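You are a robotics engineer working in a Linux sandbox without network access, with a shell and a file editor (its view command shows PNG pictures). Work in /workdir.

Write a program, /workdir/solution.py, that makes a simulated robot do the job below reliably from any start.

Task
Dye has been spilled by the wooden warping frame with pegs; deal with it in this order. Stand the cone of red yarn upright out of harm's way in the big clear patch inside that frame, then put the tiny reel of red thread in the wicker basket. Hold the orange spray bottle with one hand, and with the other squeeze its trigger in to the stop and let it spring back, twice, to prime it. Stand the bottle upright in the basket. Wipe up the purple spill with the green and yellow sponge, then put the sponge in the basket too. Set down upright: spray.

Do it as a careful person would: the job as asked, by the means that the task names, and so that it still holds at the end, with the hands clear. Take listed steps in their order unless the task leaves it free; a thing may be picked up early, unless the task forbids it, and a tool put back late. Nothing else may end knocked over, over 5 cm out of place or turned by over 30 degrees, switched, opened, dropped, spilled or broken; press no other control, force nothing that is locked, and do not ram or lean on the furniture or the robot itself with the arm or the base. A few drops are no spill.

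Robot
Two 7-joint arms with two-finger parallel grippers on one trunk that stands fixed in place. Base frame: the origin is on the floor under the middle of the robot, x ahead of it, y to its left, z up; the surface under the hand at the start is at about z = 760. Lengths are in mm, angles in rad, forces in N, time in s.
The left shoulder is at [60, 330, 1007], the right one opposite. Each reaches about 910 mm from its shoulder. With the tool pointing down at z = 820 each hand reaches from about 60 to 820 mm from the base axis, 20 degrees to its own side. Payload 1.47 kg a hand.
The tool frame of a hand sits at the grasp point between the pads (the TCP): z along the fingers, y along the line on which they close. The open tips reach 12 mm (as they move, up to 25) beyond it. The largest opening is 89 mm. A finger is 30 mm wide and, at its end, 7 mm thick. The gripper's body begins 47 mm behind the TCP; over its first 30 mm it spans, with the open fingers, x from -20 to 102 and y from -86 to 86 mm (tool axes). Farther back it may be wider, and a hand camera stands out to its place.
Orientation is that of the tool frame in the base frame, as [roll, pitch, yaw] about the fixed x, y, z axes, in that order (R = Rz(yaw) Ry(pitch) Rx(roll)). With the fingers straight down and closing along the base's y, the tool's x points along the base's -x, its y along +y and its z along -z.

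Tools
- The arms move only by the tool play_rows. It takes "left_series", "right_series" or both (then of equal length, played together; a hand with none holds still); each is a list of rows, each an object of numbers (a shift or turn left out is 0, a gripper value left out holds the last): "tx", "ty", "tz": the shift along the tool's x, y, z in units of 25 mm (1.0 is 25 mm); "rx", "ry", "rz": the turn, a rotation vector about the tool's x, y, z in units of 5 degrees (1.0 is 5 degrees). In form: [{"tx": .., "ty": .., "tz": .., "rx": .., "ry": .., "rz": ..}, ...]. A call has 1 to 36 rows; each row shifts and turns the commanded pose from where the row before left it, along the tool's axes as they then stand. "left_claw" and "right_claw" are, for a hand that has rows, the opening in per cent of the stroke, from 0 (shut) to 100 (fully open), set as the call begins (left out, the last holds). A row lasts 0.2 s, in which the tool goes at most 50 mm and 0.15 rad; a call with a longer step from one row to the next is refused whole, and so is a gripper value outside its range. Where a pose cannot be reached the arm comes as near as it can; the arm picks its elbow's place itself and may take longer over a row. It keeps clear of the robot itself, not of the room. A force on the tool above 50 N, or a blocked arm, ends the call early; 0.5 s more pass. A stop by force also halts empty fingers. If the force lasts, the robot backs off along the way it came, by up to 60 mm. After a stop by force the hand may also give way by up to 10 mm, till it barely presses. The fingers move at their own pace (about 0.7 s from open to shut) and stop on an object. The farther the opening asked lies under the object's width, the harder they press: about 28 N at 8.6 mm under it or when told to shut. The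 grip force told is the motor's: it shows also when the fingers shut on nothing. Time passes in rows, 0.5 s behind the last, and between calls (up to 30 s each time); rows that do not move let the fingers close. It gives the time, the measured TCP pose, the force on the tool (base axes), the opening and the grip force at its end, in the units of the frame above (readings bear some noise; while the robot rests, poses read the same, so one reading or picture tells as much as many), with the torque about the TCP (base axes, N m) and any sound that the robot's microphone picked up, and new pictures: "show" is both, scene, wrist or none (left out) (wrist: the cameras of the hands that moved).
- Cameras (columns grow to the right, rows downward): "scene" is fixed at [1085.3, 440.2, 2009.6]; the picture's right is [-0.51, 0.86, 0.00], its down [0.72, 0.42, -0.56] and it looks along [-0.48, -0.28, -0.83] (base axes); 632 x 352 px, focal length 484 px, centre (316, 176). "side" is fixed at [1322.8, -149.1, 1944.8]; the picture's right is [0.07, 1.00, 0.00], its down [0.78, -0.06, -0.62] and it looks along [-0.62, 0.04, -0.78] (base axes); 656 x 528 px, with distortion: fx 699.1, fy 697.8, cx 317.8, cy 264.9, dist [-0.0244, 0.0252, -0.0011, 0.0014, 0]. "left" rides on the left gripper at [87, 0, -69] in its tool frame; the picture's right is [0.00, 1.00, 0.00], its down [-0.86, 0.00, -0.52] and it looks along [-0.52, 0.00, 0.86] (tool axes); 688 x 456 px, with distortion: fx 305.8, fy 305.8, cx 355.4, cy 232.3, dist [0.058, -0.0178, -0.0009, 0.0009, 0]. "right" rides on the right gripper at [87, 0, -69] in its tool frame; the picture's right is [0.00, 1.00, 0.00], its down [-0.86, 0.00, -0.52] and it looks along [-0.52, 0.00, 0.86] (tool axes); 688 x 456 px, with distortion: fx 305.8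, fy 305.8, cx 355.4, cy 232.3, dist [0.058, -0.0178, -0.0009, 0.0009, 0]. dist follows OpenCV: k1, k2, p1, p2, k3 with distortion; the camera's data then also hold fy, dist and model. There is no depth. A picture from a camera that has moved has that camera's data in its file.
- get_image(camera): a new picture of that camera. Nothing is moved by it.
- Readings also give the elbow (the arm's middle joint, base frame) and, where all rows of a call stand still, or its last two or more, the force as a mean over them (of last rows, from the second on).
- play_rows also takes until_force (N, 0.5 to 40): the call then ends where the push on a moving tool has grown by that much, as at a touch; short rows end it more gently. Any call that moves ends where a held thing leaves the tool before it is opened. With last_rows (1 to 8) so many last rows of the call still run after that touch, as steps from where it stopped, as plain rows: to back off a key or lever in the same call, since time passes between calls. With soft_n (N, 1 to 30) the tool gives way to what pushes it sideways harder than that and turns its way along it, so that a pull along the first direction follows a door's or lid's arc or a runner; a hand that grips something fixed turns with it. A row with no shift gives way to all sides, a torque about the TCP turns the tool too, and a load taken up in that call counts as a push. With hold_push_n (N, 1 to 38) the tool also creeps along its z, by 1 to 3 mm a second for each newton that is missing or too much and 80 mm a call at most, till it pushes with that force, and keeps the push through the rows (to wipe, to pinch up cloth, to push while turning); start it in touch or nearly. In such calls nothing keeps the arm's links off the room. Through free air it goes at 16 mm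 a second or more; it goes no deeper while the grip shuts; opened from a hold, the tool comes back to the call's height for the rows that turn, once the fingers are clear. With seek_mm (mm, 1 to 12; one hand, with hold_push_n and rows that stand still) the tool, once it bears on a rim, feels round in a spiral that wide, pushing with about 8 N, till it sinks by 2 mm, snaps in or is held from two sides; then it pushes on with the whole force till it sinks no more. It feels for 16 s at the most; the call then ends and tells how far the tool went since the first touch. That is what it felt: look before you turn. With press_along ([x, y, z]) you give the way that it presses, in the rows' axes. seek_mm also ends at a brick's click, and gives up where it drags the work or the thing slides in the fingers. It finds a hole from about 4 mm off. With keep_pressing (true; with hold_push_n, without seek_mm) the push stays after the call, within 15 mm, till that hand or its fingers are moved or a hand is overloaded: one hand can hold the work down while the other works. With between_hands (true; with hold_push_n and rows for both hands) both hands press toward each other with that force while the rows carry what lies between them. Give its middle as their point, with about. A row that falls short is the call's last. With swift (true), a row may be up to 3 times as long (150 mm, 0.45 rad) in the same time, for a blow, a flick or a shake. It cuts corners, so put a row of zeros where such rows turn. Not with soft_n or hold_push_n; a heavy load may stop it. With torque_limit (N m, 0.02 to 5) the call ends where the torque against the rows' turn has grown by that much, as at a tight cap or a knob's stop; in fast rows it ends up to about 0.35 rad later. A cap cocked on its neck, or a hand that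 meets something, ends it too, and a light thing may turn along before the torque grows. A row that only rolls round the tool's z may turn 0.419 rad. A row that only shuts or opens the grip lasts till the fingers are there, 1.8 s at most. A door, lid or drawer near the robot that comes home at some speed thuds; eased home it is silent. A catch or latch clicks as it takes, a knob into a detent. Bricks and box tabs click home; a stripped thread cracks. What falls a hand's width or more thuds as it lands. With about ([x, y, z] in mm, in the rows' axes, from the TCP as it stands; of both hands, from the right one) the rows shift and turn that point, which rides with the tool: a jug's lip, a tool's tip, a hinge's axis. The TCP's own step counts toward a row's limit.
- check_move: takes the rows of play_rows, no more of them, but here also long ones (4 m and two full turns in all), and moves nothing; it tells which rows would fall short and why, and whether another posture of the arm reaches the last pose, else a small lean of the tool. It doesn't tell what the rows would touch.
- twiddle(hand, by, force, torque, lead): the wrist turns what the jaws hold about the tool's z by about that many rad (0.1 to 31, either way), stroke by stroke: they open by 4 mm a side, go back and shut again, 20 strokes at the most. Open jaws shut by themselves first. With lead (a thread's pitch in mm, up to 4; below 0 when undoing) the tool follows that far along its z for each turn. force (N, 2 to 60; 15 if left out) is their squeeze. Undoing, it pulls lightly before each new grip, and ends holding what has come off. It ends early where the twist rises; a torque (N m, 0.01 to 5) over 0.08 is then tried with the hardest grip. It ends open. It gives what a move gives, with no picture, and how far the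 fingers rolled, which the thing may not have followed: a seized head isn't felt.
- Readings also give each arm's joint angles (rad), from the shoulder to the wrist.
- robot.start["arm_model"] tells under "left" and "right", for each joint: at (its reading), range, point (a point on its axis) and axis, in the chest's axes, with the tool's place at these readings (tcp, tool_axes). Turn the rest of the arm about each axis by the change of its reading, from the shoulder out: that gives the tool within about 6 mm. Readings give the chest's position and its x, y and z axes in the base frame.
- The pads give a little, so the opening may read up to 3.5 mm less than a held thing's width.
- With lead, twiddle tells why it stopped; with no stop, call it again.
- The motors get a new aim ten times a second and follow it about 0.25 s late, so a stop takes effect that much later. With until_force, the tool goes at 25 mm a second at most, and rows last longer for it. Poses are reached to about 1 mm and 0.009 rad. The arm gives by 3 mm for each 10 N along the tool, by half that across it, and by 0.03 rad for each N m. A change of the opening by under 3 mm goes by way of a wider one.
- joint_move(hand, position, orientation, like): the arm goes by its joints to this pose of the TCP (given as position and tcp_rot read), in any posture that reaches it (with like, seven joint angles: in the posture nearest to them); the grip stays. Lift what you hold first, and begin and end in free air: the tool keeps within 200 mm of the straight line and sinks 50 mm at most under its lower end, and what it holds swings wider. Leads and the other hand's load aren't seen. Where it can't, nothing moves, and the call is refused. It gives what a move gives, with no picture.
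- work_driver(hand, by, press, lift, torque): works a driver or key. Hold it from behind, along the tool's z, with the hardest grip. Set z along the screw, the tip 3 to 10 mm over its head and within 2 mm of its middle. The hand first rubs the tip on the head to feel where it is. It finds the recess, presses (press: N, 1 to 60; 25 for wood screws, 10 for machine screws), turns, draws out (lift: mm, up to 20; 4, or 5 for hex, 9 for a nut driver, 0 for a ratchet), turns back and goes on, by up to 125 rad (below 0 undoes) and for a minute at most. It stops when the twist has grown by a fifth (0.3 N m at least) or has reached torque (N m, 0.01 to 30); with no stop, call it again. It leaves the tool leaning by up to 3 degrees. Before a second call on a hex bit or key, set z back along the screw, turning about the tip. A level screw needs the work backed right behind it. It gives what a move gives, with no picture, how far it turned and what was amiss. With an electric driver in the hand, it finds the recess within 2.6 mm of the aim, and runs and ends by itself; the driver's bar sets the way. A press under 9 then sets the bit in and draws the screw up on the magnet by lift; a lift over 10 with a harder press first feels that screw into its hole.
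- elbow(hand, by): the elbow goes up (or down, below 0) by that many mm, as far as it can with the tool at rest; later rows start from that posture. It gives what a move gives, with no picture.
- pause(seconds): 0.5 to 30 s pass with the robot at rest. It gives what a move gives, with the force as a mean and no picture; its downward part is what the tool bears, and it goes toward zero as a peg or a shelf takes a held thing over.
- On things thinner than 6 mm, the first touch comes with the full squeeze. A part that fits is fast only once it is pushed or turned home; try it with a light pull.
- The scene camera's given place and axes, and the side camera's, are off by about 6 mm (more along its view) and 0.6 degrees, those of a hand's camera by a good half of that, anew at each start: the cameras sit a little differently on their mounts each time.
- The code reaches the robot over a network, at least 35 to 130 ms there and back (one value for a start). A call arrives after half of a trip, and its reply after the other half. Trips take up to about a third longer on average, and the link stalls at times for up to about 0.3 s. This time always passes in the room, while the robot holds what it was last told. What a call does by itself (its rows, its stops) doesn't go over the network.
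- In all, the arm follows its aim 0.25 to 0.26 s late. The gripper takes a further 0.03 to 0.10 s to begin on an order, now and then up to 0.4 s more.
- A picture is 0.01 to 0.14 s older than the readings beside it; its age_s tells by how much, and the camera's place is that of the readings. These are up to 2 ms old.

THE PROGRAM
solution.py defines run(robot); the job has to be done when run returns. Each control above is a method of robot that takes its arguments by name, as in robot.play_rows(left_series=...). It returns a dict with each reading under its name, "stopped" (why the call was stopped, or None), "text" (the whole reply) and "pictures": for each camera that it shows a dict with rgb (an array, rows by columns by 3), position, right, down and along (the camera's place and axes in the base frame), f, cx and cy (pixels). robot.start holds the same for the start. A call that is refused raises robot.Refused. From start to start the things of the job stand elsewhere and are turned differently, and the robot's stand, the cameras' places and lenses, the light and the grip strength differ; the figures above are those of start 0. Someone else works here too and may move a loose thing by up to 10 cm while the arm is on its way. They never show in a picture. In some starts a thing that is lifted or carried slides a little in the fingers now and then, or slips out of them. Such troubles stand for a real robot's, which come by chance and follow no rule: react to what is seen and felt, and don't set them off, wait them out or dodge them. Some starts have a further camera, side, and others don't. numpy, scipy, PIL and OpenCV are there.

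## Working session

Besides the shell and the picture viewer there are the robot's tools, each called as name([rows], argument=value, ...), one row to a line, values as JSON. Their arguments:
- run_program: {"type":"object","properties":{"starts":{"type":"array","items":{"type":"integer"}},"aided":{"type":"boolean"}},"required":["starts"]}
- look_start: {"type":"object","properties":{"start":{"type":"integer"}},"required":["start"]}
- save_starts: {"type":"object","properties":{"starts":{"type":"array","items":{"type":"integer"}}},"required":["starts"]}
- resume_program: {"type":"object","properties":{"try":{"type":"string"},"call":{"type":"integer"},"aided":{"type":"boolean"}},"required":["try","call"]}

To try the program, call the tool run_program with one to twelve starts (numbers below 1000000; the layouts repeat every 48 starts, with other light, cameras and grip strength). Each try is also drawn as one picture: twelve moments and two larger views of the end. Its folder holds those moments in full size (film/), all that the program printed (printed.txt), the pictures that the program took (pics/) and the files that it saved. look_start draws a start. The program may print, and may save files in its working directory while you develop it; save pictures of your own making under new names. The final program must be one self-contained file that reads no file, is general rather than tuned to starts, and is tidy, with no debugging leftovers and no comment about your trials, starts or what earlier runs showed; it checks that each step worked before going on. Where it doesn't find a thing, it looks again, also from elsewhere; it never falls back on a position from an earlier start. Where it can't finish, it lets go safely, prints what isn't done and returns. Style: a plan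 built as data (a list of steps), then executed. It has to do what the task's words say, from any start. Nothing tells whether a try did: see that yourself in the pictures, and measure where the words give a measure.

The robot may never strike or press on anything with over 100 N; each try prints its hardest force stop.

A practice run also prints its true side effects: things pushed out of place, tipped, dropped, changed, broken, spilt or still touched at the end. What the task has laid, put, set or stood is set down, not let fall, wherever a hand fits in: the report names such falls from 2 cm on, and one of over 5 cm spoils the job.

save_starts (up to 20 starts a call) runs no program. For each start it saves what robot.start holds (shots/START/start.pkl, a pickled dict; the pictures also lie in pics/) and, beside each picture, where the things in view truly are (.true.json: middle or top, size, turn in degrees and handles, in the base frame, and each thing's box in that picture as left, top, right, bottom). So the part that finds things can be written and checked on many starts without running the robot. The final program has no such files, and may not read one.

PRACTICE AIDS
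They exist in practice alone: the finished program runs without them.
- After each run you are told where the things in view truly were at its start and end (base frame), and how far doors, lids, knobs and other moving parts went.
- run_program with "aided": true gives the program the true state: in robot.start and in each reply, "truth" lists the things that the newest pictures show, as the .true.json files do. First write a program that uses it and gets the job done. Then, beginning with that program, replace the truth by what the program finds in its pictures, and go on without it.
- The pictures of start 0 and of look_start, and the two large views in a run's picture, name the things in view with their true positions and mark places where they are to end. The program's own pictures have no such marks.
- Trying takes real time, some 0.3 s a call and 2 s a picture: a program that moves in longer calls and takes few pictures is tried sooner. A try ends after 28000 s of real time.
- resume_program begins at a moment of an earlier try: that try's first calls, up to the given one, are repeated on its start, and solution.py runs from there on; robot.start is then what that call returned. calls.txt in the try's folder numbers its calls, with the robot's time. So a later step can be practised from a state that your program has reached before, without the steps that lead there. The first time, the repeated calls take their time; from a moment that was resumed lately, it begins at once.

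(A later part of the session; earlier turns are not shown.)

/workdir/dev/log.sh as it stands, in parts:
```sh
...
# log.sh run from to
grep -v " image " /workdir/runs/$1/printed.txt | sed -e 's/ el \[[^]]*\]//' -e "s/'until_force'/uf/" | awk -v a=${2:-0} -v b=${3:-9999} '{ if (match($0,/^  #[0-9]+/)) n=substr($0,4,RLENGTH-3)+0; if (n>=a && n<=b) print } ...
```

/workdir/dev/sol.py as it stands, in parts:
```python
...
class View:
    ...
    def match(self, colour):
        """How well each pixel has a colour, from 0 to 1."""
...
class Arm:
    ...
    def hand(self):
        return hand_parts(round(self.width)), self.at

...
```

run_program(starts=[25,26,28,29,30,35,36,37,38,39,40,41], aided=true)

```text
start 25: the program ran to its end; ended at 301 s after 161 calls; force stops 0; side effects: stain spray tipped; basket was pushed out of place; stain spray was dropped, not set down; sponge was laid on the spill, not wiped over it; picture: runs/022_start25/film.png
truly, at the start (base frame, mm): small yarn cone middle [513.0, -41.0, 847.0], turned 87.0 degrees; space inside the warping board top [800.0, 20.0, 760.0], turned -90.0 degrees; thread spool middle [386.0, -330.0, 781.0], turned 112.0 degrees; wicker basket middle [468.0, 138.0, 805.0], turned 102.0 degrees; stain remover spray middle [506.0, -583.0, 872.0], turned 156.0 degrees; stain remover spray trigger middle [534.0, -596.0, 940.0], turned to -0.0 degrees (shut 0.0, open 20.0); basket top [468.0, 138.0, 768.0], turned 102.0 degrees; sponge middle [397.0, -98.0, 776.0]; taut yarn hank middle [676.0, -100.0, 813.0], turned -90.0 degrees
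truly, at the end (base frame, mm): small yarn cone middle [801.0, 11.0, 847.0], turned 102.0 degrees; space inside the warping board top [800.0, 20.0, 760.0], turned -90.0 degrees; thread spool middle [509.0, 218.0, 789.0], turned 56.0 degrees; wicker basket middle [490.0, 205.0, 805.0], turned 91.0 degrees; stain remover spray middle [358.0, 72.0, 782.0], turned -146.0 degrees; stain remover spray trigger middle [345.0, 145.0, 776.0], turned to -0.0 degrees (shut 0.0, open 20.0); basket top [490.0, 205.0, 768.0], turned 91.0 degrees; sponge middle [395.0, -104.0, 776.0]
truly, parts that move: stain remover spray trigger turns from 0 (shut) to 20 (open) degrees: -0 at the start, -0 to 20 on the way, -0 at the end
-------------------------------------------------------------------------------------------------------------------------------------------------------------------------------------------------------------------------------------------------------------------------------------------------------------------------------------------------------------------------------------------------------------------------------------------------------------------------------------------------------------------------------------------------------------------------------------------------------------------------------------------------------------------------------------------------------------------------------------------------------------------------------------------------------------------------------------------------------------------------------------------------------------------------------------------------------------------------------------------------------------------------------------------------------------------------------------------------------------------------------------------------------------------------------------------------------------------------------------------------------------------------------------------------------------------------------------------------------------------------------------------------------------------------------------------------------------------------------------------------------------------------------------------------------------------------------------------------------------------------------------------------------------------------------------------------------------------------------------------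------------------------------------------------------------------------------------------------------------------------------------------------------------------------------------------------------------------------------------------------------------------------------------------------------------------------------------------------------------------------------------------------------------------------------------------------
#72 the spray bottle slid in the fingers | #96 the spray bottle slid in the fingers | #156 the right hand has no free way | #156 the right hand has no free way | #156 the right hand has no free way | #156 the right hand has no free way | #156 the right hand has no free way | #161 prime the spray bottle; stand the spray bottle in the basket; wipe up the spill; put the sponge in the basket;

start 26: the program ran to its end; ended at 687 s after 401 calls; force stops 0; side effects: sponge is still touched; picture: runs/022_start26/film.png
truly, at the start (base frame, mm): small yarn cone middle [401.0, 105.0, 847.0], turned -21.0 degrees; space inside the warping board top [700.0, 120.0, 760.0], turned -90.0 degrees; thread spool middle [266.0, -147.0, 781.0], turned 36.0 degrees; wicker basket middle [313.0, 276.0, 805.0], turned 96.0 degrees; stain remover spray middle [249.0, -289.0, 872.0], turned 68.0 degrees; stain remover spray trigger middle [237.0, -317.0, 940.0], turned to -0.0 degrees (shut 0.0, open 20.0); basket top [313.0, 276.0, 768.0], turned 96.0 degrees; sponge middle [253.0, 9.0, 776.0]; taut yarn hank middle [576.0, 0.0, 813.0], turned -90.0 degrees
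truly, at the end (base frame, mm): small yarn cone middle [699.0, 97.0, 847.0], turned 39.0 degrees; space inside the warping board top [700.0, 120.0, 760.0], turned -90.0 degrees; thread spool middle [277.0, 239.0, 789.0], turned 60.0 degrees; wicker basket middle [310.0, 276.0, 805.0], turned 96.0 degrees; stain remover spray middle [275.0, 310.0, 880.0], turned -129.0 degrees; stain remover spray trigger middle [295.0, 334.0, 948.0], turned to -0.0 degrees (shut 0.0, open 20.0); basket top [310.0, 276.0, 768.0], turned 96.0 degrees; sponge middle [352.0, -1.0, 776.0]; taut yarn hank middle [576.0, 0.0, 813.0], turned -90.0 degrees; yarn end middle [706.0, 107.0, 770.0]; yarn end middle [712.0, 132.0, 769.0]; yarn end middle [774.0, 87.0, 769.0]; warping board middle [800.0, -1.0, 833.0], turned -90.0 degrees
truly, parts that move: stain remover spray trigger turns from 0 (shut) to 20 (open) degrees: -0 at the start, -0 to 20 on the way, -0 at the end; yarn scale tare button slides from 0 (shut) to 2 (open) mm: -0 at the start, -0 to -0 on the way, -0 at the end
---------------------------------------------------------------------------------------------------------------------------------------------------------------------------------------------------------------------------------------------------------------------------------------------------------------------------------------------------------------------------------------------------------------------------------------------------------------------------------------------------------------------------------------------------------------------------------------------------------------------------------------------------------------------------------------------------------------------------------------------------------------------------------------------------------------------------------------------------------------------------------------------------------------------------------------------------------------------------------------------------------------------------------------------------------------------------------------------------------------------------------------------------------------------------------------------------------------------------------------------------------------------------------------------------------------------------------------------------------------------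---------------------------------------------------------------------------------------------------------------------------------------------------------------------------------------------------------------------------------------------------------------------------------------------------------------------------------------------------------------------------------------------------------------------------------------------------------------------------------------------------------------------------------------------------------------------------------------------------------------------------------------------------------------------------------------------------------------------------------------------------------------------------------------------------------------------------------------------------------------------------------------------------------------------------------------------------------------------------------------------------------------------------------------------------------------------
#307 the sponge could not be taken | #401 CRASH RuntimeError('too many calls') call:1708 <play:770 <fingers:825 <take:1146 <take_for:1323 <fetch:1340 <p

start 28: the program ran to its end; ended at 434 s after 223 calls; force stops 0; side effects: none; picture: runs/022_start28/film.png
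truly, at the start (base frame, mm): small yarn cone middle [536.0, 3.0, 847.0], turned 111.0 degrees; space inside the warping board top [800.0, 70.0, 760.0], turned -90.0 degrees; thread spool middle [395.0, -329.0, 781.0], turned -141.0 degrees; wicker basket middle [437.0, 239.0, 805.0], turned -131.0 degrees; stain remover spray middle [465.0, -232.0, 872.0], turned -111.0 degrees; stain remover spray trigger middle [476.0, -203.0, 940.0], turned to -0.0 degrees (shut 0.0, open 20.0); basket top [437.0, 239.0, 768.0], turned -131.0 degrees; sponge middle [362.0, 5.0, 776.0]; taut yarn hank middle [676.0, -50.0, 813.0], turned -90.0 degrees
truly, at the end (base frame, mm): small yarn cone middle [799.0, 57.0, 847.0], turned 126.0 degrees; space inside the warping board top [800.0, 70.0, 760.0], turned -90.0 degrees; thread spool middle [493.0, 245.0, 789.0], turned 136.0 degrees; wicker basket middle [437.0, 239.0, 805.0], turned -131.0 degrees; stain remover spray middle [438.0, 289.0, 880.0], turned -175.0 degrees; stain remover spray trigger middle [469.0, 292.0, 948.0], turned to -0.0 degrees (shut 0.0, open 20.0); basket top [437.0, 239.0, 768.0], turned -131.0 degrees; sponge middle [435.0, 213.0, 784.0]
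truly, parts that move: stain remover spray trigger turns from 0 (shut) to 20 (open) degrees: -0 at the start, -0 to 20 on the way, -0 at the end
----------------------------------------------------------------------------------------------------------------------------------------------------------------------------------------------------------------------------------------------------------------------------------------------------------------------------------------------------------------------------------------------------------------------------------------------------------------------------------------------------------------------------------------------------------------------------------------------------------------------------------------------------------------------------------------------------------------------------------------------------------------------------------------------------------------------------------------------------------------------------------------------------------------------------------------------------------------------------------------------------------------------------------------------------------------------------------------------------------------------------------------------------------------------------------------------------------------------------------------------------------------------------------------------------------------------------------------------------------------------------------------------------------------------------------------------------------------------------------------------------------------------------------------------------------------------------------------------------------------------------------------------------------------------------------------------------------------------------------------------------------------------------------------------------------------------------------------------------------------------------------------------------------------------------------------------------------------------------------------------------------------------------------------------------------------------------------------------------------------------------------------------------------------------------------------------------------------------------------------------------------------------------------------------------------------------------------------------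---------------------------------------------------------------------------------------------------------------------------------------------------------------------------
#73 the spray bottle touched something on its way | #223 The job is done.

start 29: the program ran to its end; ended at 413 s after 205 calls; force stops 0; side effects: none; picture: runs/022_start29/film.png
truly, at the start (base frame, mm): small yarn cone middle [528.0, -15.0, 847.0], turned -104.0 degrees; space inside the warping board top [800.0, 20.0, 760.0], turned -90.0 degrees; thread spool middle [369.0, -80.0, 781.0], turned -138.0 degrees; wicker basket middle [444.0, 177.0, 805.0], turned 7.0 degrees; stain remover spray middle [456.0, -540.0, 872.0], turned 147.0 degrees; stain remover spray trigger middle [482.0, -556.0, 940.0], turned to -0.0 degrees (shut 0.0, open 20.0); basket top [444.0, 177.0, 768.0], turned 7.0 degrees; sponge middle [425.0, -271.0, 776.0]
truly, at the end (base frame, mm): small yarn cone middle [794.0, -8.0, 847.0], turned -104.0 degrees; space inside the warping board top [800.0, 20.0, 760.0], turned -90.0 degrees; thread spool middle [488.0, 141.0, 789.0], turned -116.0 degrees; wicker basket middle [444.0, 177.0, 805.0], turned 7.0 degrees; stain remover spray middle [424.0, 132.0, 880.0], turned 145.0 degrees; stain remover spray trigger middle [449.0, 114.0, 948.0], turned to -0.0 degrees (shut 0.0, open 20.0); basket top [444.0, 177.0, 768.0], turned 7.0 degrees; sponge middle [460.0, 196.0, 803.0]
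truly, parts that move: stain remover spray trigger turns from 0 (shut) to 20 (open) degrees: -0 at the start, -0 to 20 on the way, -0 at the end
----------------------------------------------------------------------------------------------------------------------------------------------------------------------------------------------------------------------------------------------------------------------------------------------------------------------------------------------------------------------------------------------------------------------------------------------------------------------------------------------------------------------------------------------------------------------------------------------------------------------------------------------------------------------------------------------------------------------------------------------------------------------------------------------------------------------------------------------------------------------------------------------------------------------------------------------------------------------------------------------------------------------------------------------------------------------------------------------------------------------------------------------------------------------------------------------------------------------------------------------------------------------------------------------------------------------------------------------------------------------------------------------------------------------------------------------------------------------------------------------------------------------------------------------------------------------------------------------------------------------------------------------------------------------------------------------------------------------------------------------------------------------------------------------------------------------------------------------------------------------------------------------------------------------------------------------------------------------------------------------------------------------------------------------------------------------------------------------------------------------------------------------------------------------------------------------------------------------------------------------------------------------------------------------------------------------------------------------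-------------------------------------------------------------------------------------------------------------------------------------------------------------------------------------------------------------------------------
#205 The job is done.

start 30: the program ran to its end; ended at 358 s after 171 calls; force stops 0; side effects: none; picture: runs/022_start30/film.png
truly, at the start (base frame, mm): small yarn cone middle [470.0, 3.0, 847.0], turned 38.0 degrees; space inside the warping board top [750.0, 20.0, 760.0], turned -90.0 degrees; thread spool middle [456.0, -244.0, 781.0], turned 144.0 degrees; wicker basket middle [353.0, 203.0, 805.0], turned 175.0 degrees; stain remover spray middle [485.0, -532.0, 872.0], turned 131.0 degrees; stain remover spray trigger middle [505.0, -555.0, 940.0], turned to -0.0 degrees (shut 0.0, open 20.0); basket top [353.0, 203.0, 768.0], turned 175.0 degrees; sponge middle [385.0, -247.0, 776.0]; taut yarn hank middle [626.0, -100.0, 813.0], turned -90.0 degrees
truly, at the end (base frame, mm): small yarn cone middle [732.0, 3.0, 847.0], turned 53.0 degrees; space inside the warping board top [750.0, 20.0, 760.0], turned -90.0 degrees; thread spool middle [396.0, 238.0, 789.0], turned 17.0 degrees; wicker basket middle [353.0, 203.0, 805.0], turned 175.0 degrees; stain remover spray middle [318.0, 235.0, 880.0], turned 40.0 degrees; stain remover spray trigger middle [294.0, 216.0, 948.0], turned to -0.0 degrees (shut 0.0, open 20.0); basket top [353.0, 203.0, 768.0], turned 175.0 degrees; sponge middle [369.0, 181.0, 784.0]
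truly, parts that move: stain remover spray trigger turns from 0 (shut) to 20 (open) degrees: -0 at the start, -0 to 20 on the way, -0 at the end; yarn scale tare button slides from 0 (shut) to 2 (open) mm: -0 at the start, -0 to -0 on the way, -0 at the end
-----------------------------------------------------------------------------------------------------------------------------------------------------------------------------------------------------------------------------------------------------------------------------------------------------------------------------------------------------------------------------------------------------------------------------------------------------------------------------------------------------------------------------------------------------------------------------------------------------------------------------------------------------------------------------------------------------------------------------------------------------------------------------------------------------------------------------------------------------------------------------------------------------------------------------------------------------------------------------------------------------------------------------------------------------------------------------------------------------------------------------------------------------------------------------------------------------------------------------------------------------------------------------------------------------------------------------------------------------------------------------------------------------------------------------------------------------------------------------------------------------------------------------------------------------------------------------------------------------------------------------------------------------------------------------------------------------------------------------------------------------------------------------------------------------------------------------------------------------------------------------------------------------------------------------------------------------------------------------------------------------------------------------------------------------------------------------------------------------------------------------------------------------------------------------------------------------------------------------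------------------------------------------------------------------------------------------------------------------------------------------------------------------------------------------------------------------------------------------------------------------------------------------------------------------------------------------------
#171 The job is done.

start 35: the program ran to its end; ended at 438 s after 230 calls; force stops 0; side effects: none; picture: runs/022_start35/film.png
truly, at the start (base frame, mm): small yarn cone middle [475.0, 24.0, 847.0], turned 90.0 degrees; space inside the warping board top [750.0, 70.0, 760.0], turned -90.0 degrees; thread spool middle [309.0, -288.0, 781.0], turned -16.0 degrees; wicker basket middle [354.0, 228.0, 805.0], turned -167.0 degrees; stain remover spray middle [452.0, -379.0, 872.0], turned -30.0 degrees; stain remover spray trigger middle [425.0, -363.0, 940.0], turned to -0.0 degrees (shut 0.0, open 20.0); basket top [354.0, 228.0, 768.0], turned -167.0 degrees; sponge middle [343.0, 35.0, 776.0]; taut yarn hank middle [626.0, -50.0, 813.0], turned -90.0 degrees
truly, at the end (base frame, mm): small yarn cone middle [745.0, 52.0, 847.0], turned 104.0 degrees; space inside the warping board top [750.0, 70.0, 760.0], turned -90.0 degrees; thread spool middle [316.0, 271.0, 782.0], turned 107.0 degrees; wicker basket middle [354.0, 228.0, 805.0], turned -167.0 degrees; stain remover spray middle [322.0, 192.0, 880.0], turned -32.0 degrees; stain remover spray trigger middle [296.0, 208.0, 948.0], turned to -0.0 degrees (shut 0.0, open 20.0); basket top [354.0, 228.0, 768.0], turned -167.0 degrees; sponge middle [370.0, 250.0, 784.0]; yarn scale tare button middle [594.0, 705.0, 781.0], slid to -0.0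 (shut 0.0, open 2.0)
truly, parts that move: stain remover spray trigger turns from 0 (shut) to 20 (open) degrees: -0 at the start, -0 to 20 on the way, -0 at the end; yarn scale tare button slides from 0 (shut) to 2 (open) mm: -0 at the start, -0 to -0 on the way, -0 at the end
-------------------------------------------------------------------------------------------------------------------------------------------------------------------------------------------------------------------------------------------------------------------------------------------------------------------------------------------------------------------------------------------------------------------------------------------------------------------------------------------------------------------------------------------------------------------------------------------------------------------------------------------------------------------------------------------------------------------------------------------------------------------------------------------------------------------------------------------------------------------------------------------------------------------------------------------------------------------------------------------------------------------------------------------------------------------------------------------------------------------------------------------------------------------------------------------------------------------------------------------------------------------------------------------------------------------------------------------------------------------------------------------------------------------------------------------------------------------------------------------------------------------------------------------------------------------------------------------------------------------------------------------------------------------------------------------------------------------------------------------------------------------------------------------------------------------------------------------------------------------------------------------------------------------------------------------------------------------------------------------------------------------------------------------------------------------------------------------------------------------------------------------------------------------------------------------------------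---------------------------------------------------------------------------------------------------------------------------------------------------------------------------------------------------------------------------------------------
#32 cm | #47 the reel of red thread slipped out of the fingers | #76 the reel of red thread slipped out of the fingers | #230 The job is done.

start 36: the program ran to its end; ended at 312 s after 153 calls; force stops 0; side effects: none; picture: runs/022_start36/film.png
truly, at the start (base frame, mm): small yarn cone middle [550.0, 30.0, 847.0], turned -90.0 degrees; space inside the warping board top [800.0, 70.0, 760.0], turned -90.0 degrees; thread spool middle [337.0, -8.0, 781.0], turned 5.0 degrees; wicker basket middle [420.0, 236.0, 805.0], turned -146.0 degrees; stain remover spray middle [399.0, -209.0, 872.0], turned -27.0 degrees; stain remover spray trigger middle [372.0, -195.0, 940.0], turned to -0.0 degrees (shut 0.0, open 20.0); basket top [420.0, 236.0, 768.0], turned -146.0 degrees; sponge middle [427.0, 9.0, 776.0]; taut yarn hank middle [676.0, -50.0, 813.0], turned -90.0 degrees
truly, at the end (base frame, mm): small yarn cone middle [803.0, 59.0, 847.0], turned -75.0 degrees; space inside the warping board top [800.0, 70.0, 760.0], turned -90.0 degrees; thread spool middle [413.0, 178.0, 789.0], turned -94.0 degrees; wicker basket middle [420.0, 236.0, 805.0], turned -146.0 degrees; stain remover spray middle [373.0, 257.0, 880.0], turned -101.0 degrees; stain remover spray trigger middle [379.0, 287.0, 948.0], turned to -0.0 degrees (shut 0.0, open 20.0); basket top [420.0, 236.0, 768.0], turned -146.0 degrees; sponge middle [444.0, 233.0, 784.0]
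truly, parts that move: stain remover spray trigger turns from 0 (shut) to 20 (open) degrees: -0 at the start, -0 to 20 on the way, -0 at the end
----------------------------------------------------------------------------------------------------------------------------------------------------------------------------------------------------------------------------------------------------------------------------------------------------------------------------------------------------------------------------------------------------------------------------------------------------------------------------------------------------------------------------------------------------------------------------------------------------------------------------------------------------------------------------------------------------------------------------------------------------------------------------------------------------------------------------------------------------------------------------------------------------------------------------------------------------------------------------------------------------------------------------------------------------------------------------------------------------------------------------------------------------------------------------------------------------------------------------------------------------------------------------------------------------------------------------------------------------------------------------------------------------------------------------------------------------------------------------------------------------------------------------------------------------------------------------------------------------------------------------------------------------------------------------------------------------------------------------------------------------------------------------------------------------------------------------------------------------------------------------------------------------------------------------------------------------------------------------------------------------------------------------------------------------------------------------------------------------------------------------------------------------------------------------------------------------------------------------------------------------------------------------------------------------------------------------------------------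-------------------------------------------------------------------------------------------------------------------------------------------------------------------------------------------------------------------------------
#153 The job is done.

start 37: the program ran to its end; ended at 344 s after 196 calls; force stops 0; side effects: sponge was laid on the spill, not wiped over it; picture: runs/022_start37/film.png
truly, at the start (base frame, mm): small yarn cone middle [455.0, 35.0, 847.0], turned 68.0 degrees; space inside the warping board top [750.0, 70.0, 760.0], turned -90.0 degrees; thread spool middle [334.0, -257.0, 781.0], turned 175.0 degrees; wicker basket middle [376.0, 251.0, 805.0], turned 80.0 degrees; stain remover spray middle [469.0, -517.0, 872.0], turned 112.0 degrees; stain remover spray trigger middle [481.0, -545.0, 940.0], turned to -0.0 degrees (shut 0.0, open 20.0); basket top [376.0, 251.0, 768.0], turned 80.0 degrees; sponge middle [311.0, 32.0, 776.0]
truly, at the end (base frame, mm): small yarn cone middle [774.0, 54.0, 847.0], turned 83.0 degrees; space inside the warping board top [750.0, 70.0, 760.0], turned -90.0 degrees; thread spool middle [333.0, 217.0, 789.0], turned 90.0 degrees; wicker basket middle [376.0, 251.0, 805.0], turned 80.0 degrees; stain remover spray middle [458.0, 6.0, 872.0], turned 180.0 degrees; stain remover spray trigger middle [488.0, 6.0, 940.0], turned to -0.0 degrees (shut 0.0, open 20.0); basket top [376.0, 251.0, 768.0], turned 80.0 degrees; sponge middle [311.0, 32.0, 776.0]
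truly, parts that move: stain remover spray trigger turns from 0 (shut) to 20 (open) degrees: -0 at the start, -0 to -0 on the way, -0 at the end; yarn scale tare button slides from 0 (shut) to 2 (open) mm: -0 at the start, -0 to -0 on the way, -0 at the end
---------------------------------------------------------------------------------------------------------------------------------------------------------------------------------------------------------------------------------------------------------------------------------------------------------------------------------------------------------------------------------------------------------------------------------------------------------------------------------------------------------------------------------------------------------------------------------------------------------------------------------------------------------------------------------------------------------------------------------------------------------------------------------------------------------------------------------------------------------------------------------------------------------------------------------------------------------------------------------------------------------------------------------------------------------------------------------------------------------------------------------------------------------------------------------------------------------------------------------------------------------------------------------------------------------------------------------------------------------------------------------------------------------------------------------------------------------------------------------------------------------------------------------------------------------------------------------------------------------------------------------------------------------------------------------------------------------------------------------------------------------------------------------------------------------------------------------------------------------------------------------------------------------------------------------------------------------------------------------------------------------------------------------------------------------------------------------------------------------------------------------------------------------------------------------------
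#101 the right hand touched something | #115 the right hand touched something | #129 the right hand touched something | #143 the right hand touched something | #157 the right hand touched something | #171 the right hand touched something | #185 the right hand touched something | #196 prime the spray bottle; stand the spray bottle in the basket; wipe up the spill; put the sponge in the basket;

start 38: the program ran to its end; ended at 245 s after 160 calls; force stops 0; side effects: sponge was laid on the spill, not wiped over it; picture: runs/022_start38/film.png
truly, at the start (base frame, mm): small yarn cone middle [428.0, 115.0, 847.0], turned -164.0 degrees; space inside the warping board top [700.0, 120.0, 760.0], turned -90.0 degrees; thread spool middle [306.0, -299.0, 781.0], turned -143.0 degrees; wicker basket middle [312.0, 308.0, 805.0], turned 179.0 degrees; stain remover spray middle [314.0, -95.0, 872.0], turned 18.0 degrees; stain remover spray trigger middle [285.0, -104.0, 940.0], turned to -0.0 degrees (shut 0.0, open 20.0); basket top [312.0, 308.0, 768.0], turned 179.0 degrees; sponge middle [294.0, 72.0, 776.0]; taut yarn hank middle [576.0, 0.0, 813.0], turned -90.0 degrees; yarn end middle [712.0, 132.0, 769.0]; yarn snippet middle [688.0, 105.0, 761.0]; yarn end middle [706.0, 107.0, 770.0]
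truly, at the end (base frame, mm): small yarn cone middle [677.0, 94.0, 847.0], turned -141.0 degrees; space inside the warping board top [700.0, 120.0, 760.0], turned -90.0 degrees; thread spool middle [528.0, 104.0, 774.0], turned -120.0 degrees; wicker basket middle [312.0, 308.0, 805.0], turned 179.0 degrees; stain remover spray middle [314.0, -95.0, 872.0], turned 18.0 degrees; stain remover spray trigger middle [285.0, -104.0, 940.0], turned to -0.0 degrees (shut 0.0, open 20.0); basket top [312.0, 308.0, 768.0], turned 179.0 degrees; sponge middle [294.0, 72.0, 776.0]; yarn scale tare button middle [544.0, 755.0, 781.0], slid to -0.0 (shut 0.0, open 2.0)
truly, parts that move: stain remover spray trigger turns from 0 (shut) to 20 (open) degrees: -0 at the start, -0 to -0 on the way, -0 at the end; yarn scale tare button slides from 0 (shut) to 2 (open) mm: -0 at the start, -0 to -0 on the way, -0 at the end
------------------------------------------------------------------------------------------------------------------------------------------------------------------------------------------------------------------------------------------------------------------------------------------------------------------------------------------------------------------------------------------------------------------------------------------------------------------------------------------------------------------------------------------------------------------------------------------------------------------------------------------------------------------------------------------------------------------------------------------------------------------------------------------------------------------------------------------------------------------------------------------------------------------------------------------------------------------------------------------------------------------------------------------------------------------------------------------------------------------------------------------------------------------------------------------------------------------------------------------------------------------------------------------------------------------------------------------------------------------------------------------------------------------------------------------------------------------------------------------------------------------------------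----------------------------------------------------------------------------------------------------------------------------------------------------------------------------------------------------------------------------------------------------------------------------------------------------------------------------------------------------------------------------------------------------------------------------------------------------------------------------------------------
#21 the cone of red yarn touched something on its way | #79 the reel of red thread slipped out of the fingers | #94 there is no way to take the reel of red thread | #107 there is no way to take the reel of red thread | #120 there is no way to take the reel of red thread | #133 there is no way to take the reel of red thread | #146 there is no way to take the reel of red thread | #159 there is no way to take the reel of red thread | #160 put the reel of red thread in the basket; prime the spray bottle; stand the spray bottle in the basket; wipe u

start 39: the program ran to its end; ended at 349 s after 177 calls; force stops 0; side effects: none; picture: runs/022_start39/film.png
truly, at the start (base frame, mm): small yarn cone middle [455.0, 16.0, 847.0], turned -160.0 degrees; space inside the warping board top [700.0, 70.0, 760.0], turned -90.0 degrees; thread spool middle [437.0, -226.0, 781.0], turned -65.0 degrees; wicker basket middle [358.0, 215.0, 805.0], turned 11.0 degrees; stain remover spray middle [443.0, -337.0, 872.0], turned 70.0 degrees; stain remover spray trigger middle [432.0, -366.0, 940.0], turned to -0.0 degrees (shut 0.0, open 20.0); basket top [358.0, 215.0, 768.0], turned 11.0 degrees; sponge middle [329.0, -38.0, 776.0]; taut yarn hank middle [576.0, -50.0, 813.0],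 turned -90.0 degrees
truly, at the end (base frame, mm): small yarn cone middle [693.0, 58.0, 847.0], turned -145.0 degrees; space inside the warping board top [700.0, 70.0, 760.0], turned -90.0 degrees; thread spool middle [386.0, 262.0, 789.0], turned 21.0 degrees; wicker basket middle [358.0, 215.0, 805.0], turned 11.0 degrees; stain remover spray middle [311.0, 230.0, 880.0], turned 56.0 degrees; stain remover spray trigger middle [294.0, 204.0, 948.0], turned to -0.0 degrees (shut 0.0, open 20.0); basket top [358.0, 215.0, 768.0], turned 11.0 degrees; sponge middle [382.0, 199.0, 784.0]
truly, parts that move: stain remover spray trigger turns from 0 (shut) to 20 (open) degrees: -0 at the start, -0 to 20 on the way, -0 at the end
----------------------------------------------------------------------------------------------------------------------------------------------------------------------------------------------------------------------------------------------------------------------------------------------------------------------------------------------------------------------------------------------------------------------------------------------------------------------------------------------------------------------------------------------------------------------------------------------------------------------------------------------------------------------------------------------------------------------------------------------------------------------------------------------------------------------------------------------------------------------------------------------------------------------------------------------------------------------------------------------------------------------------------------------------------------------------------------------------------------------------------------------------------------------------------------------------------------------------------------------------------------------------------------------------------------------------------------------------------------------------------------------------------------------------------------------------------------------------------------------------------------------------------------------------------------------------------------------------------------------------------------------------------------------------------------------------------------------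-------------------------------------------------------------------------------------------------------------------------------------------------------------------------------------------------------------------------------------------------------------------------------------------------------------------------------------------------------------------------------------------------------------------------------------------------------------------------------------------------------------------------------------------------------------------------------------------------------------------------------------------------------------------------------------------------------------------------------------------------------------------------------------------------------------------------------------------------------
#177 The job is done.

start 40: the program ran to its end; ended at 380 s after 197 calls; force stops 0; side effects: none; picture: runs/022_start40/film.png
truly, at the start (base frame, mm): small yarn cone middle [500.0, 54.0, 847.0], turned -151.0 degrees; space inside the warping board top [750.0, 70.0, 760.0], turned -90.0 degrees; thread spool middle [400.0, -312.0, 781.0], turned 158.0 degrees; wicker basket middle [351.0, 260.0, 805.0], turned -179.0 degrees; stain remover spray middle [480.0, -277.0, 872.0], turned 71.0 degrees; stain remover spray trigger middle [470.0, -306.0, 940.0], turned to -0.0 degrees (shut 0.0, open 20.0); basket top [351.0, 260.0, 768.0], turned -179.0 degrees; sponge middle [327.0, 28.0, 776.0]; taut yarn hank middle [626.0, -50.0, 813.0], turned -90.0 degrees
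truly, at the end (base frame, mm): small yarn cone middle [751.0, 48.0, 847.0], turned -150.0 degrees; space inside the warping board top [750.0, 70.0, 760.0], turned -90.0 degrees; thread spool middle [391.0, 219.0, 789.0], turned 53.0 degrees; wicker basket middle [350.0, 260.0, 805.0], turned -179.0 degrees; stain remover spray middle [307.0, 232.0, 880.0], turned -43.0 degrees; stain remover spray trigger middle [285.0, 254.0, 948.0], turned to -0.0 degrees (shut 0.0, open 20.0); basket top [350.0, 260.0, 768.0], turned -179.0 degrees; sponge middle [365.0, 280.0, 784.0]
truly, parts that move: stain remover spray trigger turns from 0 (shut) to 20 (open) degrees: -0 at the start, -0 to 20 on the way, -0 at the end
---------------------------------------------------------------------------------------------------------------------------------------------------------------------------------------------------------------------------------------------------------------------------------------------------------------------------------------------------------------------------------------------------------------------------------------------------------------------------------------------------------------------------------------------------------------------------------------------------------------------------------------------------------------------------------------------------------------------------------------------------------------------------------------------------------------------------------------------------------------------------------------------------------------------------------------------------------------------------------------------------------------------------------------------------------------------------------------------------------------------------------------------------------------------------------------------------------------------------------------------------------------------------------------------------------------------------------------------------------------------------------------------------------------------------------------------------------------------------------------------------------------------------------------------------------------------------------------------------------------------------------------------------------------------------------------------------------------------------------------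--------------------------------------------------------------------------------------------------------------------------------------------------------------------------------------------------------------------------------------------------------------------------------------------------------------------------------------------------------------------------------------------------------------------------------------------------------------------------------------------------------------------------------------------------------------------------------------------------------------------------------------------------------------------------------------------------------------------------------------------------------------------------------------------------------------------------------------
#197 The job is done.

start 41: the program ran to its end; ended at 362 s after 179 calls; force stops 0; side effects: none; picture: runs/022_start41/film.png
truly, at the start (base frame, mm): small yarn cone middle [525.0, 125.0, 847.0], turned -8.0 degrees; space inside the warping board top [800.0, 120.0, 760.0], turned -90.0 degrees; thread spool middle [462.0, -191.0, 781.0], turned 151.0 degrees; wicker basket middle [388.0, 307.0, 805.0], turned -173.0 degrees; stain remover spray middle [440.0, -316.0, 872.0], turned -178.0 degrees; stain remover spray trigger middle [471.0, -315.0, 940.0], turned to -0.0 degrees (shut 0.0, open 20.0); basket top [388.0, 307.0, 768.0], turned -173.0 degrees; sponge middle [388.0, -41.0, 776.0]; taut yarn hank middle [676.0, 0.0, 813.0], turned -90.0 degrees
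truly, at the end (base frame, mm): small yarn cone middle [814.0, 180.0, 847.0], turned 7.0 degrees; space inside the warping board top [800.0, 120.0, 760.0], turned -90.0 degrees; thread spool middle [346.0, 264.0, 789.0], turned 82.0 degrees; wicker basket middle [383.0, 307.0, 805.0], turned -172.0 degrees; stain remover spray middle [346.0, 345.0, 880.0], turned -128.0 degrees; stain remover spray trigger middle [365.0, 369.0, 948.0], turned to -0.0 degrees (shut 0.0, open 20.0); basket top [383.0, 307.0, 768.0], turned -172.0 degrees; sponge middle [400.0, 293.0, 784.0]
truly, parts that move: stain remover spray trigger turns from 0 (shut) to 20 (open) degrees: -0 at the start, -0 to 20 on the way, -0 at the end
---------------------------------------------------------------------------------------------------------------------------------------------------------------------------------------------------------------------------------------------------------------------------------------------------------------------------------------------------------------------------------------------------------------------------------------------------------------------------------------------------------------------------------------------------------------------------------------------------------------------------------------------------------------------------------------------------------------------------------------------------------------------------------------------------------------------------------------------------------------------------------------------------------------------------------------------------------------------------------------------------------------------------------------------------------------------------------------------------------------------------------------------------------------------------------------------------------------------------------------------------------------------------------------------------------------------------------------------------------------------------------------------------------------------------------------------------------------------------------------------------------------------------------------------------------------------------------------------------------------------------------------------------------------------------------------------------------------------------------------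--------------------------------------------------------------------------------------------------------------------------------------------------------------------------------------------------------------------------------------------------------------------------------------------------------------------------------------------------------------------------------------------------------------------------------------------------------------------------------------------------------------------------------------------------------------------------------------------------------------------------------------------------------------------------------------------------------------------------------------------------------------------------------------------------------------------------------------
#179 The job is done.
```

```bash
cd /workdir/dev; cat > lg.sh <<'E'
#!/bin/bash
# lg.sh run from to width
grep -v " image " /workdir/runs/$1/printed.txt | grep -v "^-----" | sed -e 's/ el \[[^]]*\]//' -e "s/'until_force'/uf/" -e "s/'left_claw'\|'right_claw'/claw/" | awk -v a=${2:-0} -v b=${3:-9999} '{ if (match($0,/^  #[0-9]+/)) n=substr($0,4,RLENGTH-3)+0; if (n>=a && n<=b) print }' | sed -E "s, <[a-z_]+\],],; s,STOP stopped in row ([0-9]+) .[a-z]+ hand.: the force on the tool ch.*,TOUCH\1,; s/, /,/g; s/ +/ /g" | cut -c1-${4:-220}
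E
chmod +x lg.sh; ./lg.sh 022_start25 55 161 230
```

```text
 #59 t=130 r 2r {claw: 78.7} at [347,-507,1102] tilt 0 w 70.4 g 0 F [-0.7,0.8,0.6] [fingers <take] 
 #60 t=133 r 12r at [504,-588,1044] tilt 10 w 70.4 g 0 F [0.3,-0.3,-0.4] [move <travel] 
 look ('right',) 0.2s: bottle[507,-581,872] e[1,2,0] a0; sponge[394,-77,776] e[-3,21,0] a-1 
 #62 t=134 r 1r at [498,-578,1042] tilt 10 w 70.4 g 0 F [0.1,-1.0,0.0] [move <come_to] 
 #63 t=135 r 5r {uf: 6.0} at [497,-576,1018] tilt 10 w 70.4 g 0 F [0.0,-0.5,-0.3] [move <feel] 
 look ('right',) 0.1s: bottle[506,-581,872] e[0,2,0] a0; sponge[394,-76,776] e[-3,22,0] a-1 
 #65 t=138 r 10r {uf: 6.0} at [497,-576,974] tilt 10 w 70.4 g 0 F [0.9,0.3,-0.4] [move <feel] 
 look ('right',) 0.2s: bottle[509,-582,872] e[3,1,0] a-2; sponge[397,-74,776] e[0,24,0] a-5 
 #67 t=139 r 1r {uf: 6.0} at [499,-574,975] tilt 10 w 70.4 g 0 F [1.0,-0.4,-0.2] [move <feel] 
 #68 t=141 r 2r {claw: 0.0} at [499,-575,975] tilt 10 w 24.0 g 21 F [0.2,-0.7,2.4] [fingers <take] 
 #69 t=142 r 3r at [499,-577,992] tilt 10 w 24.0 g 21 F [-0.1,-0.2,-5.1] [move <take_for] 
 #71 t=148 r 25r {uf: 4.0} at [508,-469,992] tilt 10 w 24.3 g 0 F [-0.6,-1.0,-0.4] [move <travel] TOUCH5
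 #72 t=149 r 2r {claw: 0.0} at [507,-470,992] tilt 10 w 23.9 g 21 F [1.2,-0.7,0.1] [fingers <check_grip] 
prime the spray bottle: the spray bottle slid in the fingers
 #73 t=150 r 13r {uf: 3.0} at [507,-469,992] tilt 10 w 23.9 g 22 F [1.3,-0.8,0.4] [move <let_down] TOUCH2
 #74 t=151 r 2r {claw: 78.7} at [507,-468,992] tilt 10 w 70.2 g 0 F [0.0,0.5,-0.5] [fingers <let_go] 
 #75 t=152 r 3r at [506,-468,1031] tilt 10 w 70.2 g 0 F [-0.3,0.1,-0.2] [move <back_off] 
 #76 t=155 r 12r at [348,-508,1099] tilt 0 w 70.2 g 0 F [-0.7,-0.1,-0.1] [move <travel] 
 #78 t=160 l 18r at [434,156,1021] tilt 15 w 88.9 g 0 F [0.5,0.4,0.3] [move <travel] 
 look ('left',) 0.2s: basket[469,135,804] e[1,-3,0] a-0; sponge[398,-101,776] e[1,-3,0] a1; reel[497,184,790] e[1,-4,0] 
 #80 t=164 l 18r at [350,509,1100] tilt 0 w 88.9 g 0 F [0.3,0.3,0.1] [move <travel] 
 look ('scene','left','right') 0.3s: cone[804,8,847] e[3,-3,0]; bottle[518,-473,873] e[3,0,1] a1; basket[469,135,804] e[1,-3,0] a-0; sponge[398,-101,776] e[1,-3,0] a1; reel[497,184,790] e[1,-4,0] 
 #85 t=166 r 2r {claw: 78.7} at [348,-508,1099] tilt 0 w 70.2 g 0 F [-0.1,-0.3,-0.3] [fingers <take] 
 #86 t=169 r 12r at [512,-470,1046] tilt 10 w 70.2 g 0 F [-0.2,-0.4,0.0] [move <travel] 
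 look ('right',) 0.2s: bottle[517,-470,873] e[2,3,1] a-1; sponge[395,-81,776] e[-2,17,0] a-1 
 #88 t=170 r 1r at [506,-466,1047] tilt 10 w 70.2 g 0 F [-0.2,-0.1,-0.5] [move <come_to] 
 #89 t=172 r 6r {uf: 6.0} at [505,-466,1020] tilt 10 w 70.2 g 0 F [0.2,0.3,0.7] [move <feel] 
 look ('right',) 0.1s: bottle[517,-470,873] e[2,3,1] a-0; sponge[395,-81,776] e[-2,17,0] a-1 
 #91 t=175 r 10r {uf: 6.0} at [505,-466,975] tilt 10 w 70.2 g 0 F [0.4,0.6,-0.6] [move <feel] 
 look ('right',) 0.1s: bottle[519,-470,873] e[4,3,1] a-2; sponge[395,-81,776] e[-2,17,0] a-1 
 #93 t=176 r 1r {uf: 6.0} at [507,-465,975] tilt 10 w 70.2 g 0 F [0.5,-0.2,0.1] [move <feel] 
 #94 t=177 r 2r {claw: 0.0} at [507,-466,975] tilt 10 w 23.8 g 21 F [0.0,-0.5,0.4] [fingers <take] 
 #95 t=178 r 3r at [508,-466,996] tilt 10 w 25.8 g 0 F [0.4,0.4,0.9] [move <take_for] 
 #96 t=179 r 2r {claw: 0.0} at [508,-466,994] tilt 10 w 23.9 g 21 F [-0.7,-1.1,3.2] [fingers <check_grip] 
prime the spray bottle: the spray bottle slid in the fingers
 #97 t=180 r 14r {uf: 3.0} at [508,-466,994] tilt 10 w 23.9 g 21 F [-1.1,-0.3,0.3] [move <let_down] TOUCH2
 #98 t=182 r 2r {claw: 78.7} at [507,-465,994] tilt 10 w 70.4 g 0 F [-1.0,0.1,0.7] [fingers <let_go] 
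 #99 t=183 r 3r at [506,-466,1029] tilt 10 w 70.4 g 0 F [1.0,0.0,0.0] [move <back_off] 
 #100 t=186 r 12r at [350,-509,1099] tilt 0 w 70.4 g 0 F [0.0,-0.4,-0.7] [move <travel] 
 #102 t=190 l 18r at [437,149,1023] tilt 15 w 88.9 g 0 F [-0.5,0.2,0.6] [move <travel] 
 look ('left',) 0.2s: basket[469,134,804] e[1,-4,0] a-0; sponge[398,-101,776] e[1,-3,0] a-0; reel[498,184,790] e[2,-4,0] 
 #104 t=195 l 18r at [349,510,1100] tilt 0 w 88.9 g 0 F [0.4,0.0,-0.7] [move <travel] 
 look ('scene','left','right') 0.3s: cone[804,8,847] e[3,-3,0]; bottle[518,-470,873] e[0,1,1] a1; basket[469,134,804] e[1,-4,0] a-0; sponge[398,-101,776] e[1,-3,0] a-0; reel[498,184,790] e[2,-4,0] 
 #109 t=197 r 2r {claw: 78.7} at [350,-509,1098] tilt 1 w 70.4 g 0 F [0.2,-0.2,0.1] [fingers <take] 
 #110 t=200 r 12r at [507,-466,1045] tilt 10 w 70.4 g 0 F [0.0,0.0,-0.3] [move <travel] 
 look ('right',) 0.2s: bottle[520,-469,873] e[2,2,1] a0; sponge[396,-81,776] e[-1,17,0] a-0 
 #112 t=201 r 1r at [510,-464,1044] tilt 10 w 70.4 g 0 F [0.1,0.2,-0.3] [move <come_to] 
 #113 t=203 r 6r {uf: 6.0} at [509,-466,1019] tilt 10 w 70.4 g 0 F [-0.4,-0.2,-0.2] [move <feel] 
 look ('right',) 0.1s: bottle[520,-469,873] e[2,2,1] a0; sponge[396,-81,776] e[-1,17,0] a-0 
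 #115 t=206 r 10r {uf: 6.0} at [510,-465,976] tilt 10 w 70.4 g 0 F [0.1,-0.2,-0.3] [move <feel] 
 look ('right',) 0.1s: bottle[521,-470,873] e[3,1,1] a1; sponge[396,-78,776] e[-1,20,0] a-4 
 #117 t=207 r 2r {claw: 0.0} at [510,-465,975] tilt 10 w 24.1 g 20 F [0.2,-1.2,-0.2] [fingers <take] 
 #118 t=208 r 3r at [509,-464,991] tilt 10 w 24.1 g 21 F [0.0,0.6,-6.4] [move <take_for] 
 #120 t=227 r 20r {uf: 4.0} at [534,-45,989] tilt 10 w 24.1 g 21 F [0.6,-0.5,-5.9] [move <travel] 
 look ('right',) 0.2s: bottle*[544,-45,887] e[0,0,0] a0; basket[469,134,804] e[1,-4,0] a-0; reel[495,199,790] e[-1,11,0] 
 #123 t=229 r 4r {uf: 4.0} at [534,-45,990] tilt 10 w 24.1 g 21 F [0.7,-0.4,-5.5] [move <travel] 
 #124 t=232 r 18r {uf: 3.0} at [532,-44,975] tilt 10 w 24.1 g 21 F [-0.9,0.1,-4.7] [move <lower] TOUCH11
 #125 t=233 r 2r {claw: 78.7} at [532,-42,975] tilt 10 w 70.1 g 0 F [-1.1,0.2,0.0] [fingers <let_go] 
 #126 t=234 r 4r at [532,-44,1030] tilt 10 w 70.1 g 0 F [0.2,0.9,0.7] [move <back_off] 
 look ('right',) 0.3s: bottle[543,-43,872] e[1,2,0] a0; basket[469,152,804] e[1,14,0] a1; sponge[396,-98,776] e[-1,0,0] a-0; reel[495,199,790] e[-1,11,0] 
 #128 t=239 r 16r at [346,-507,1099] tilt 0 w 70.1 g 0 F [0.6,-0.2,-0.7] [move <travel] 
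 #130 t=240 l 2r {claw: 78.7} at [349,510,1100] tilt 0 w 69.9 g 0 F [0.0,0.4,-0.4] [fingers <take] 
 #131 t=245 l 18r at [528,-45,1045] tilt 20 w 69.9 g 0 F [0.2,0.4,0.2] [move <travel] 
 look ('left',) 0.3s: bottle[543,-43,872] e[1,2,0] a0; basket[472,134,804] e[4,-4,0] a-0; sponge[396,-98,776] e[-1,0,0] a-0; reel[500,185,790] e[4,-3,0] 
 #133 t=246 l 1r at [530,-43,1044] tilt 20 w 69.9 g 0 F [-0.4,-0.2,-0.4] [move <come_to] 
 #134 t=248 l 6r {uf: 6.0} at [531,-42,1017] tilt 20 w 69.9 g 0 F [0.5,0.9,1.0] [move <feel] 
 look ('left',) 0.1s: bottle[544,-47,872] e[2,-2,0] a-0; basket[472,134,804] e[4,-4,0] a-0; reel[500,184,790] e[4,-4,0] 
 #136 t=250 l 9r {uf: 6.0} at [531,-46,974] tilt 20 w 69.9 g 0 F [-0.3,0.4,0.2] [move <feel] 
 look ('left',) 0.1s: bottle[544,-47,872] e[2,-2,0] a-0; basket[472,134,804] e[4,-4,0] a-0; reel[500,184,790] e[4,-4,0] 
 #138 t=252 l 2r {claw: 0.0} at [531,-46,974] tilt 20 w 24.2 g 22 F [-1.0,1.1,-1.1] [fingers <take] 
 #139 t=253 l 3r at [532,-46,991] tilt 20 w 24.2 g 21 F [0.5,0.1,-5.3] [move <take_for] 
 #140 t=261 l 10r {uf: 4.0} at [397,-46,1036] tilt 20 w 24.2 g 21 F [-0.5,0.6,-4.9] [move <travel] 
 #141 t=262 r 2r {claw: 100.0} at [346,-506,1099] tilt 0 w 88.8 g 0 F [0.7,0.1,-0.8] [fingers <prime] 
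 #142 t=266 r 16r at [417,-136,976] tilt 90 w 88.8 g 0 F [-0.3,0.6,-0.4] [move <prime] 
 refit d[0,0,-2] a0
 #144 t=268 r 3r at [412,-107,976] tilt 90 w 88.8 g 0 F [-0.5,-0.4,0.8] [move <prime] 
 #145 t=271 r 12r {uf: 6.0} at [415,-48,978] tilt 90 w 88.8 g 0 F [-0.1,0.7,-0.7] [move <feel] 
 #146 t=272 r 2r at [410,-46,976] tilt 90 w 88.8 g 0 F [0.0,0.6,0.7] [move <prime] 
 #147 t=273 r 2r {claw: 0.0} at [410,-48,975] tilt 90 w 51.5 g 20 F [-1.2,-4.0,-0.1] [fingers <stroke] heard: click
 #148 t=275 r 2r {claw: 87.6} at [410,-46,976] tilt 91 w 78.0 g 0 F [-0.7,-0.6,-0.4] [fingers <stroke] 
 #150 t=278 r 2r {claw: 0.0} at [410,-48,975] tilt 91 w 51.1 g 21 F [-1.0,-3.7,0.3] [fingers <stroke] heard: click
 #151 t=280 r 2r {claw: 87.6} at [411,-47,976] tilt 91 w 77.7 g 0 F [-0.7,-0.5,-0.4] [fingers <stroke] 
 #153 t=282 r 2r {claw: 100.0} at [411,-47,976] tilt 90 w 88.9 g 0 F [-0.3,-0.9,0.5] [fingers <prime] 
 #154 t=284 r 8r at [412,-136,976] tilt 91 w 88.9 g 0 F [-0.3,-0.2,0.2] [move <prime] 
 refit d[2,0,0] a1
 #156 t=286 r 6r at [414,-130,1178] tilt 90 w 88.9 g 0 F [0.7,-0.6,-0.5] [move <prime] 
prime the spray bottle: the right hand has no free way
prime the spray bottle: the right hand has no free way
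prime the spray bottle: the right hand has no free way
prime the spray bottle: the right hand has no free way
prime the spray bottle: the right hand has no free way
 FAILED cpu 7s dye 5076 patch [803,12,760]
 #157 t=290 l 27r {uf: 3.0} at [399,-49,1008] tilt 20 w 24.2 g 21 F [0.5,-0.7,-3.5] [move <let_down] TOUCH12
 #158 t=291 l 2r {claw: 78.7} at [398,-49,1007] tilt 20 w 70.2 g 0 F [0.9,0.2,1.5] [fingers <let_go] 
 #159 t=292 l 2r at [398,-50,1030] tilt 20 w 70.2 g 0 F [-0.6,-0.3,-0.8] [move <back_off] 
 #160 t=298 l 24r at [348,510,1099] tilt 0 w 70.2 g 0 F [0.1,0.2,0.7] [move <travel] 
 #161 t=301 r 15r at [346,-508,1099] tilt 0 w 88.9 g 0 F [0.3,-0.3,0.4] [move <travel] 
Not done: prime the spray bottle; stand the spray bottle in the basket; wipe up the spill; put the sponge in the basket; see that all is still in place
#72 the spray bottle slid in the fingers | #96 the spray bottle slid in the fingers | #156 the right hand has no free way | #156 the right hand has no free way | #156 the right hand has no free way | #156 the right hand has no fre
```

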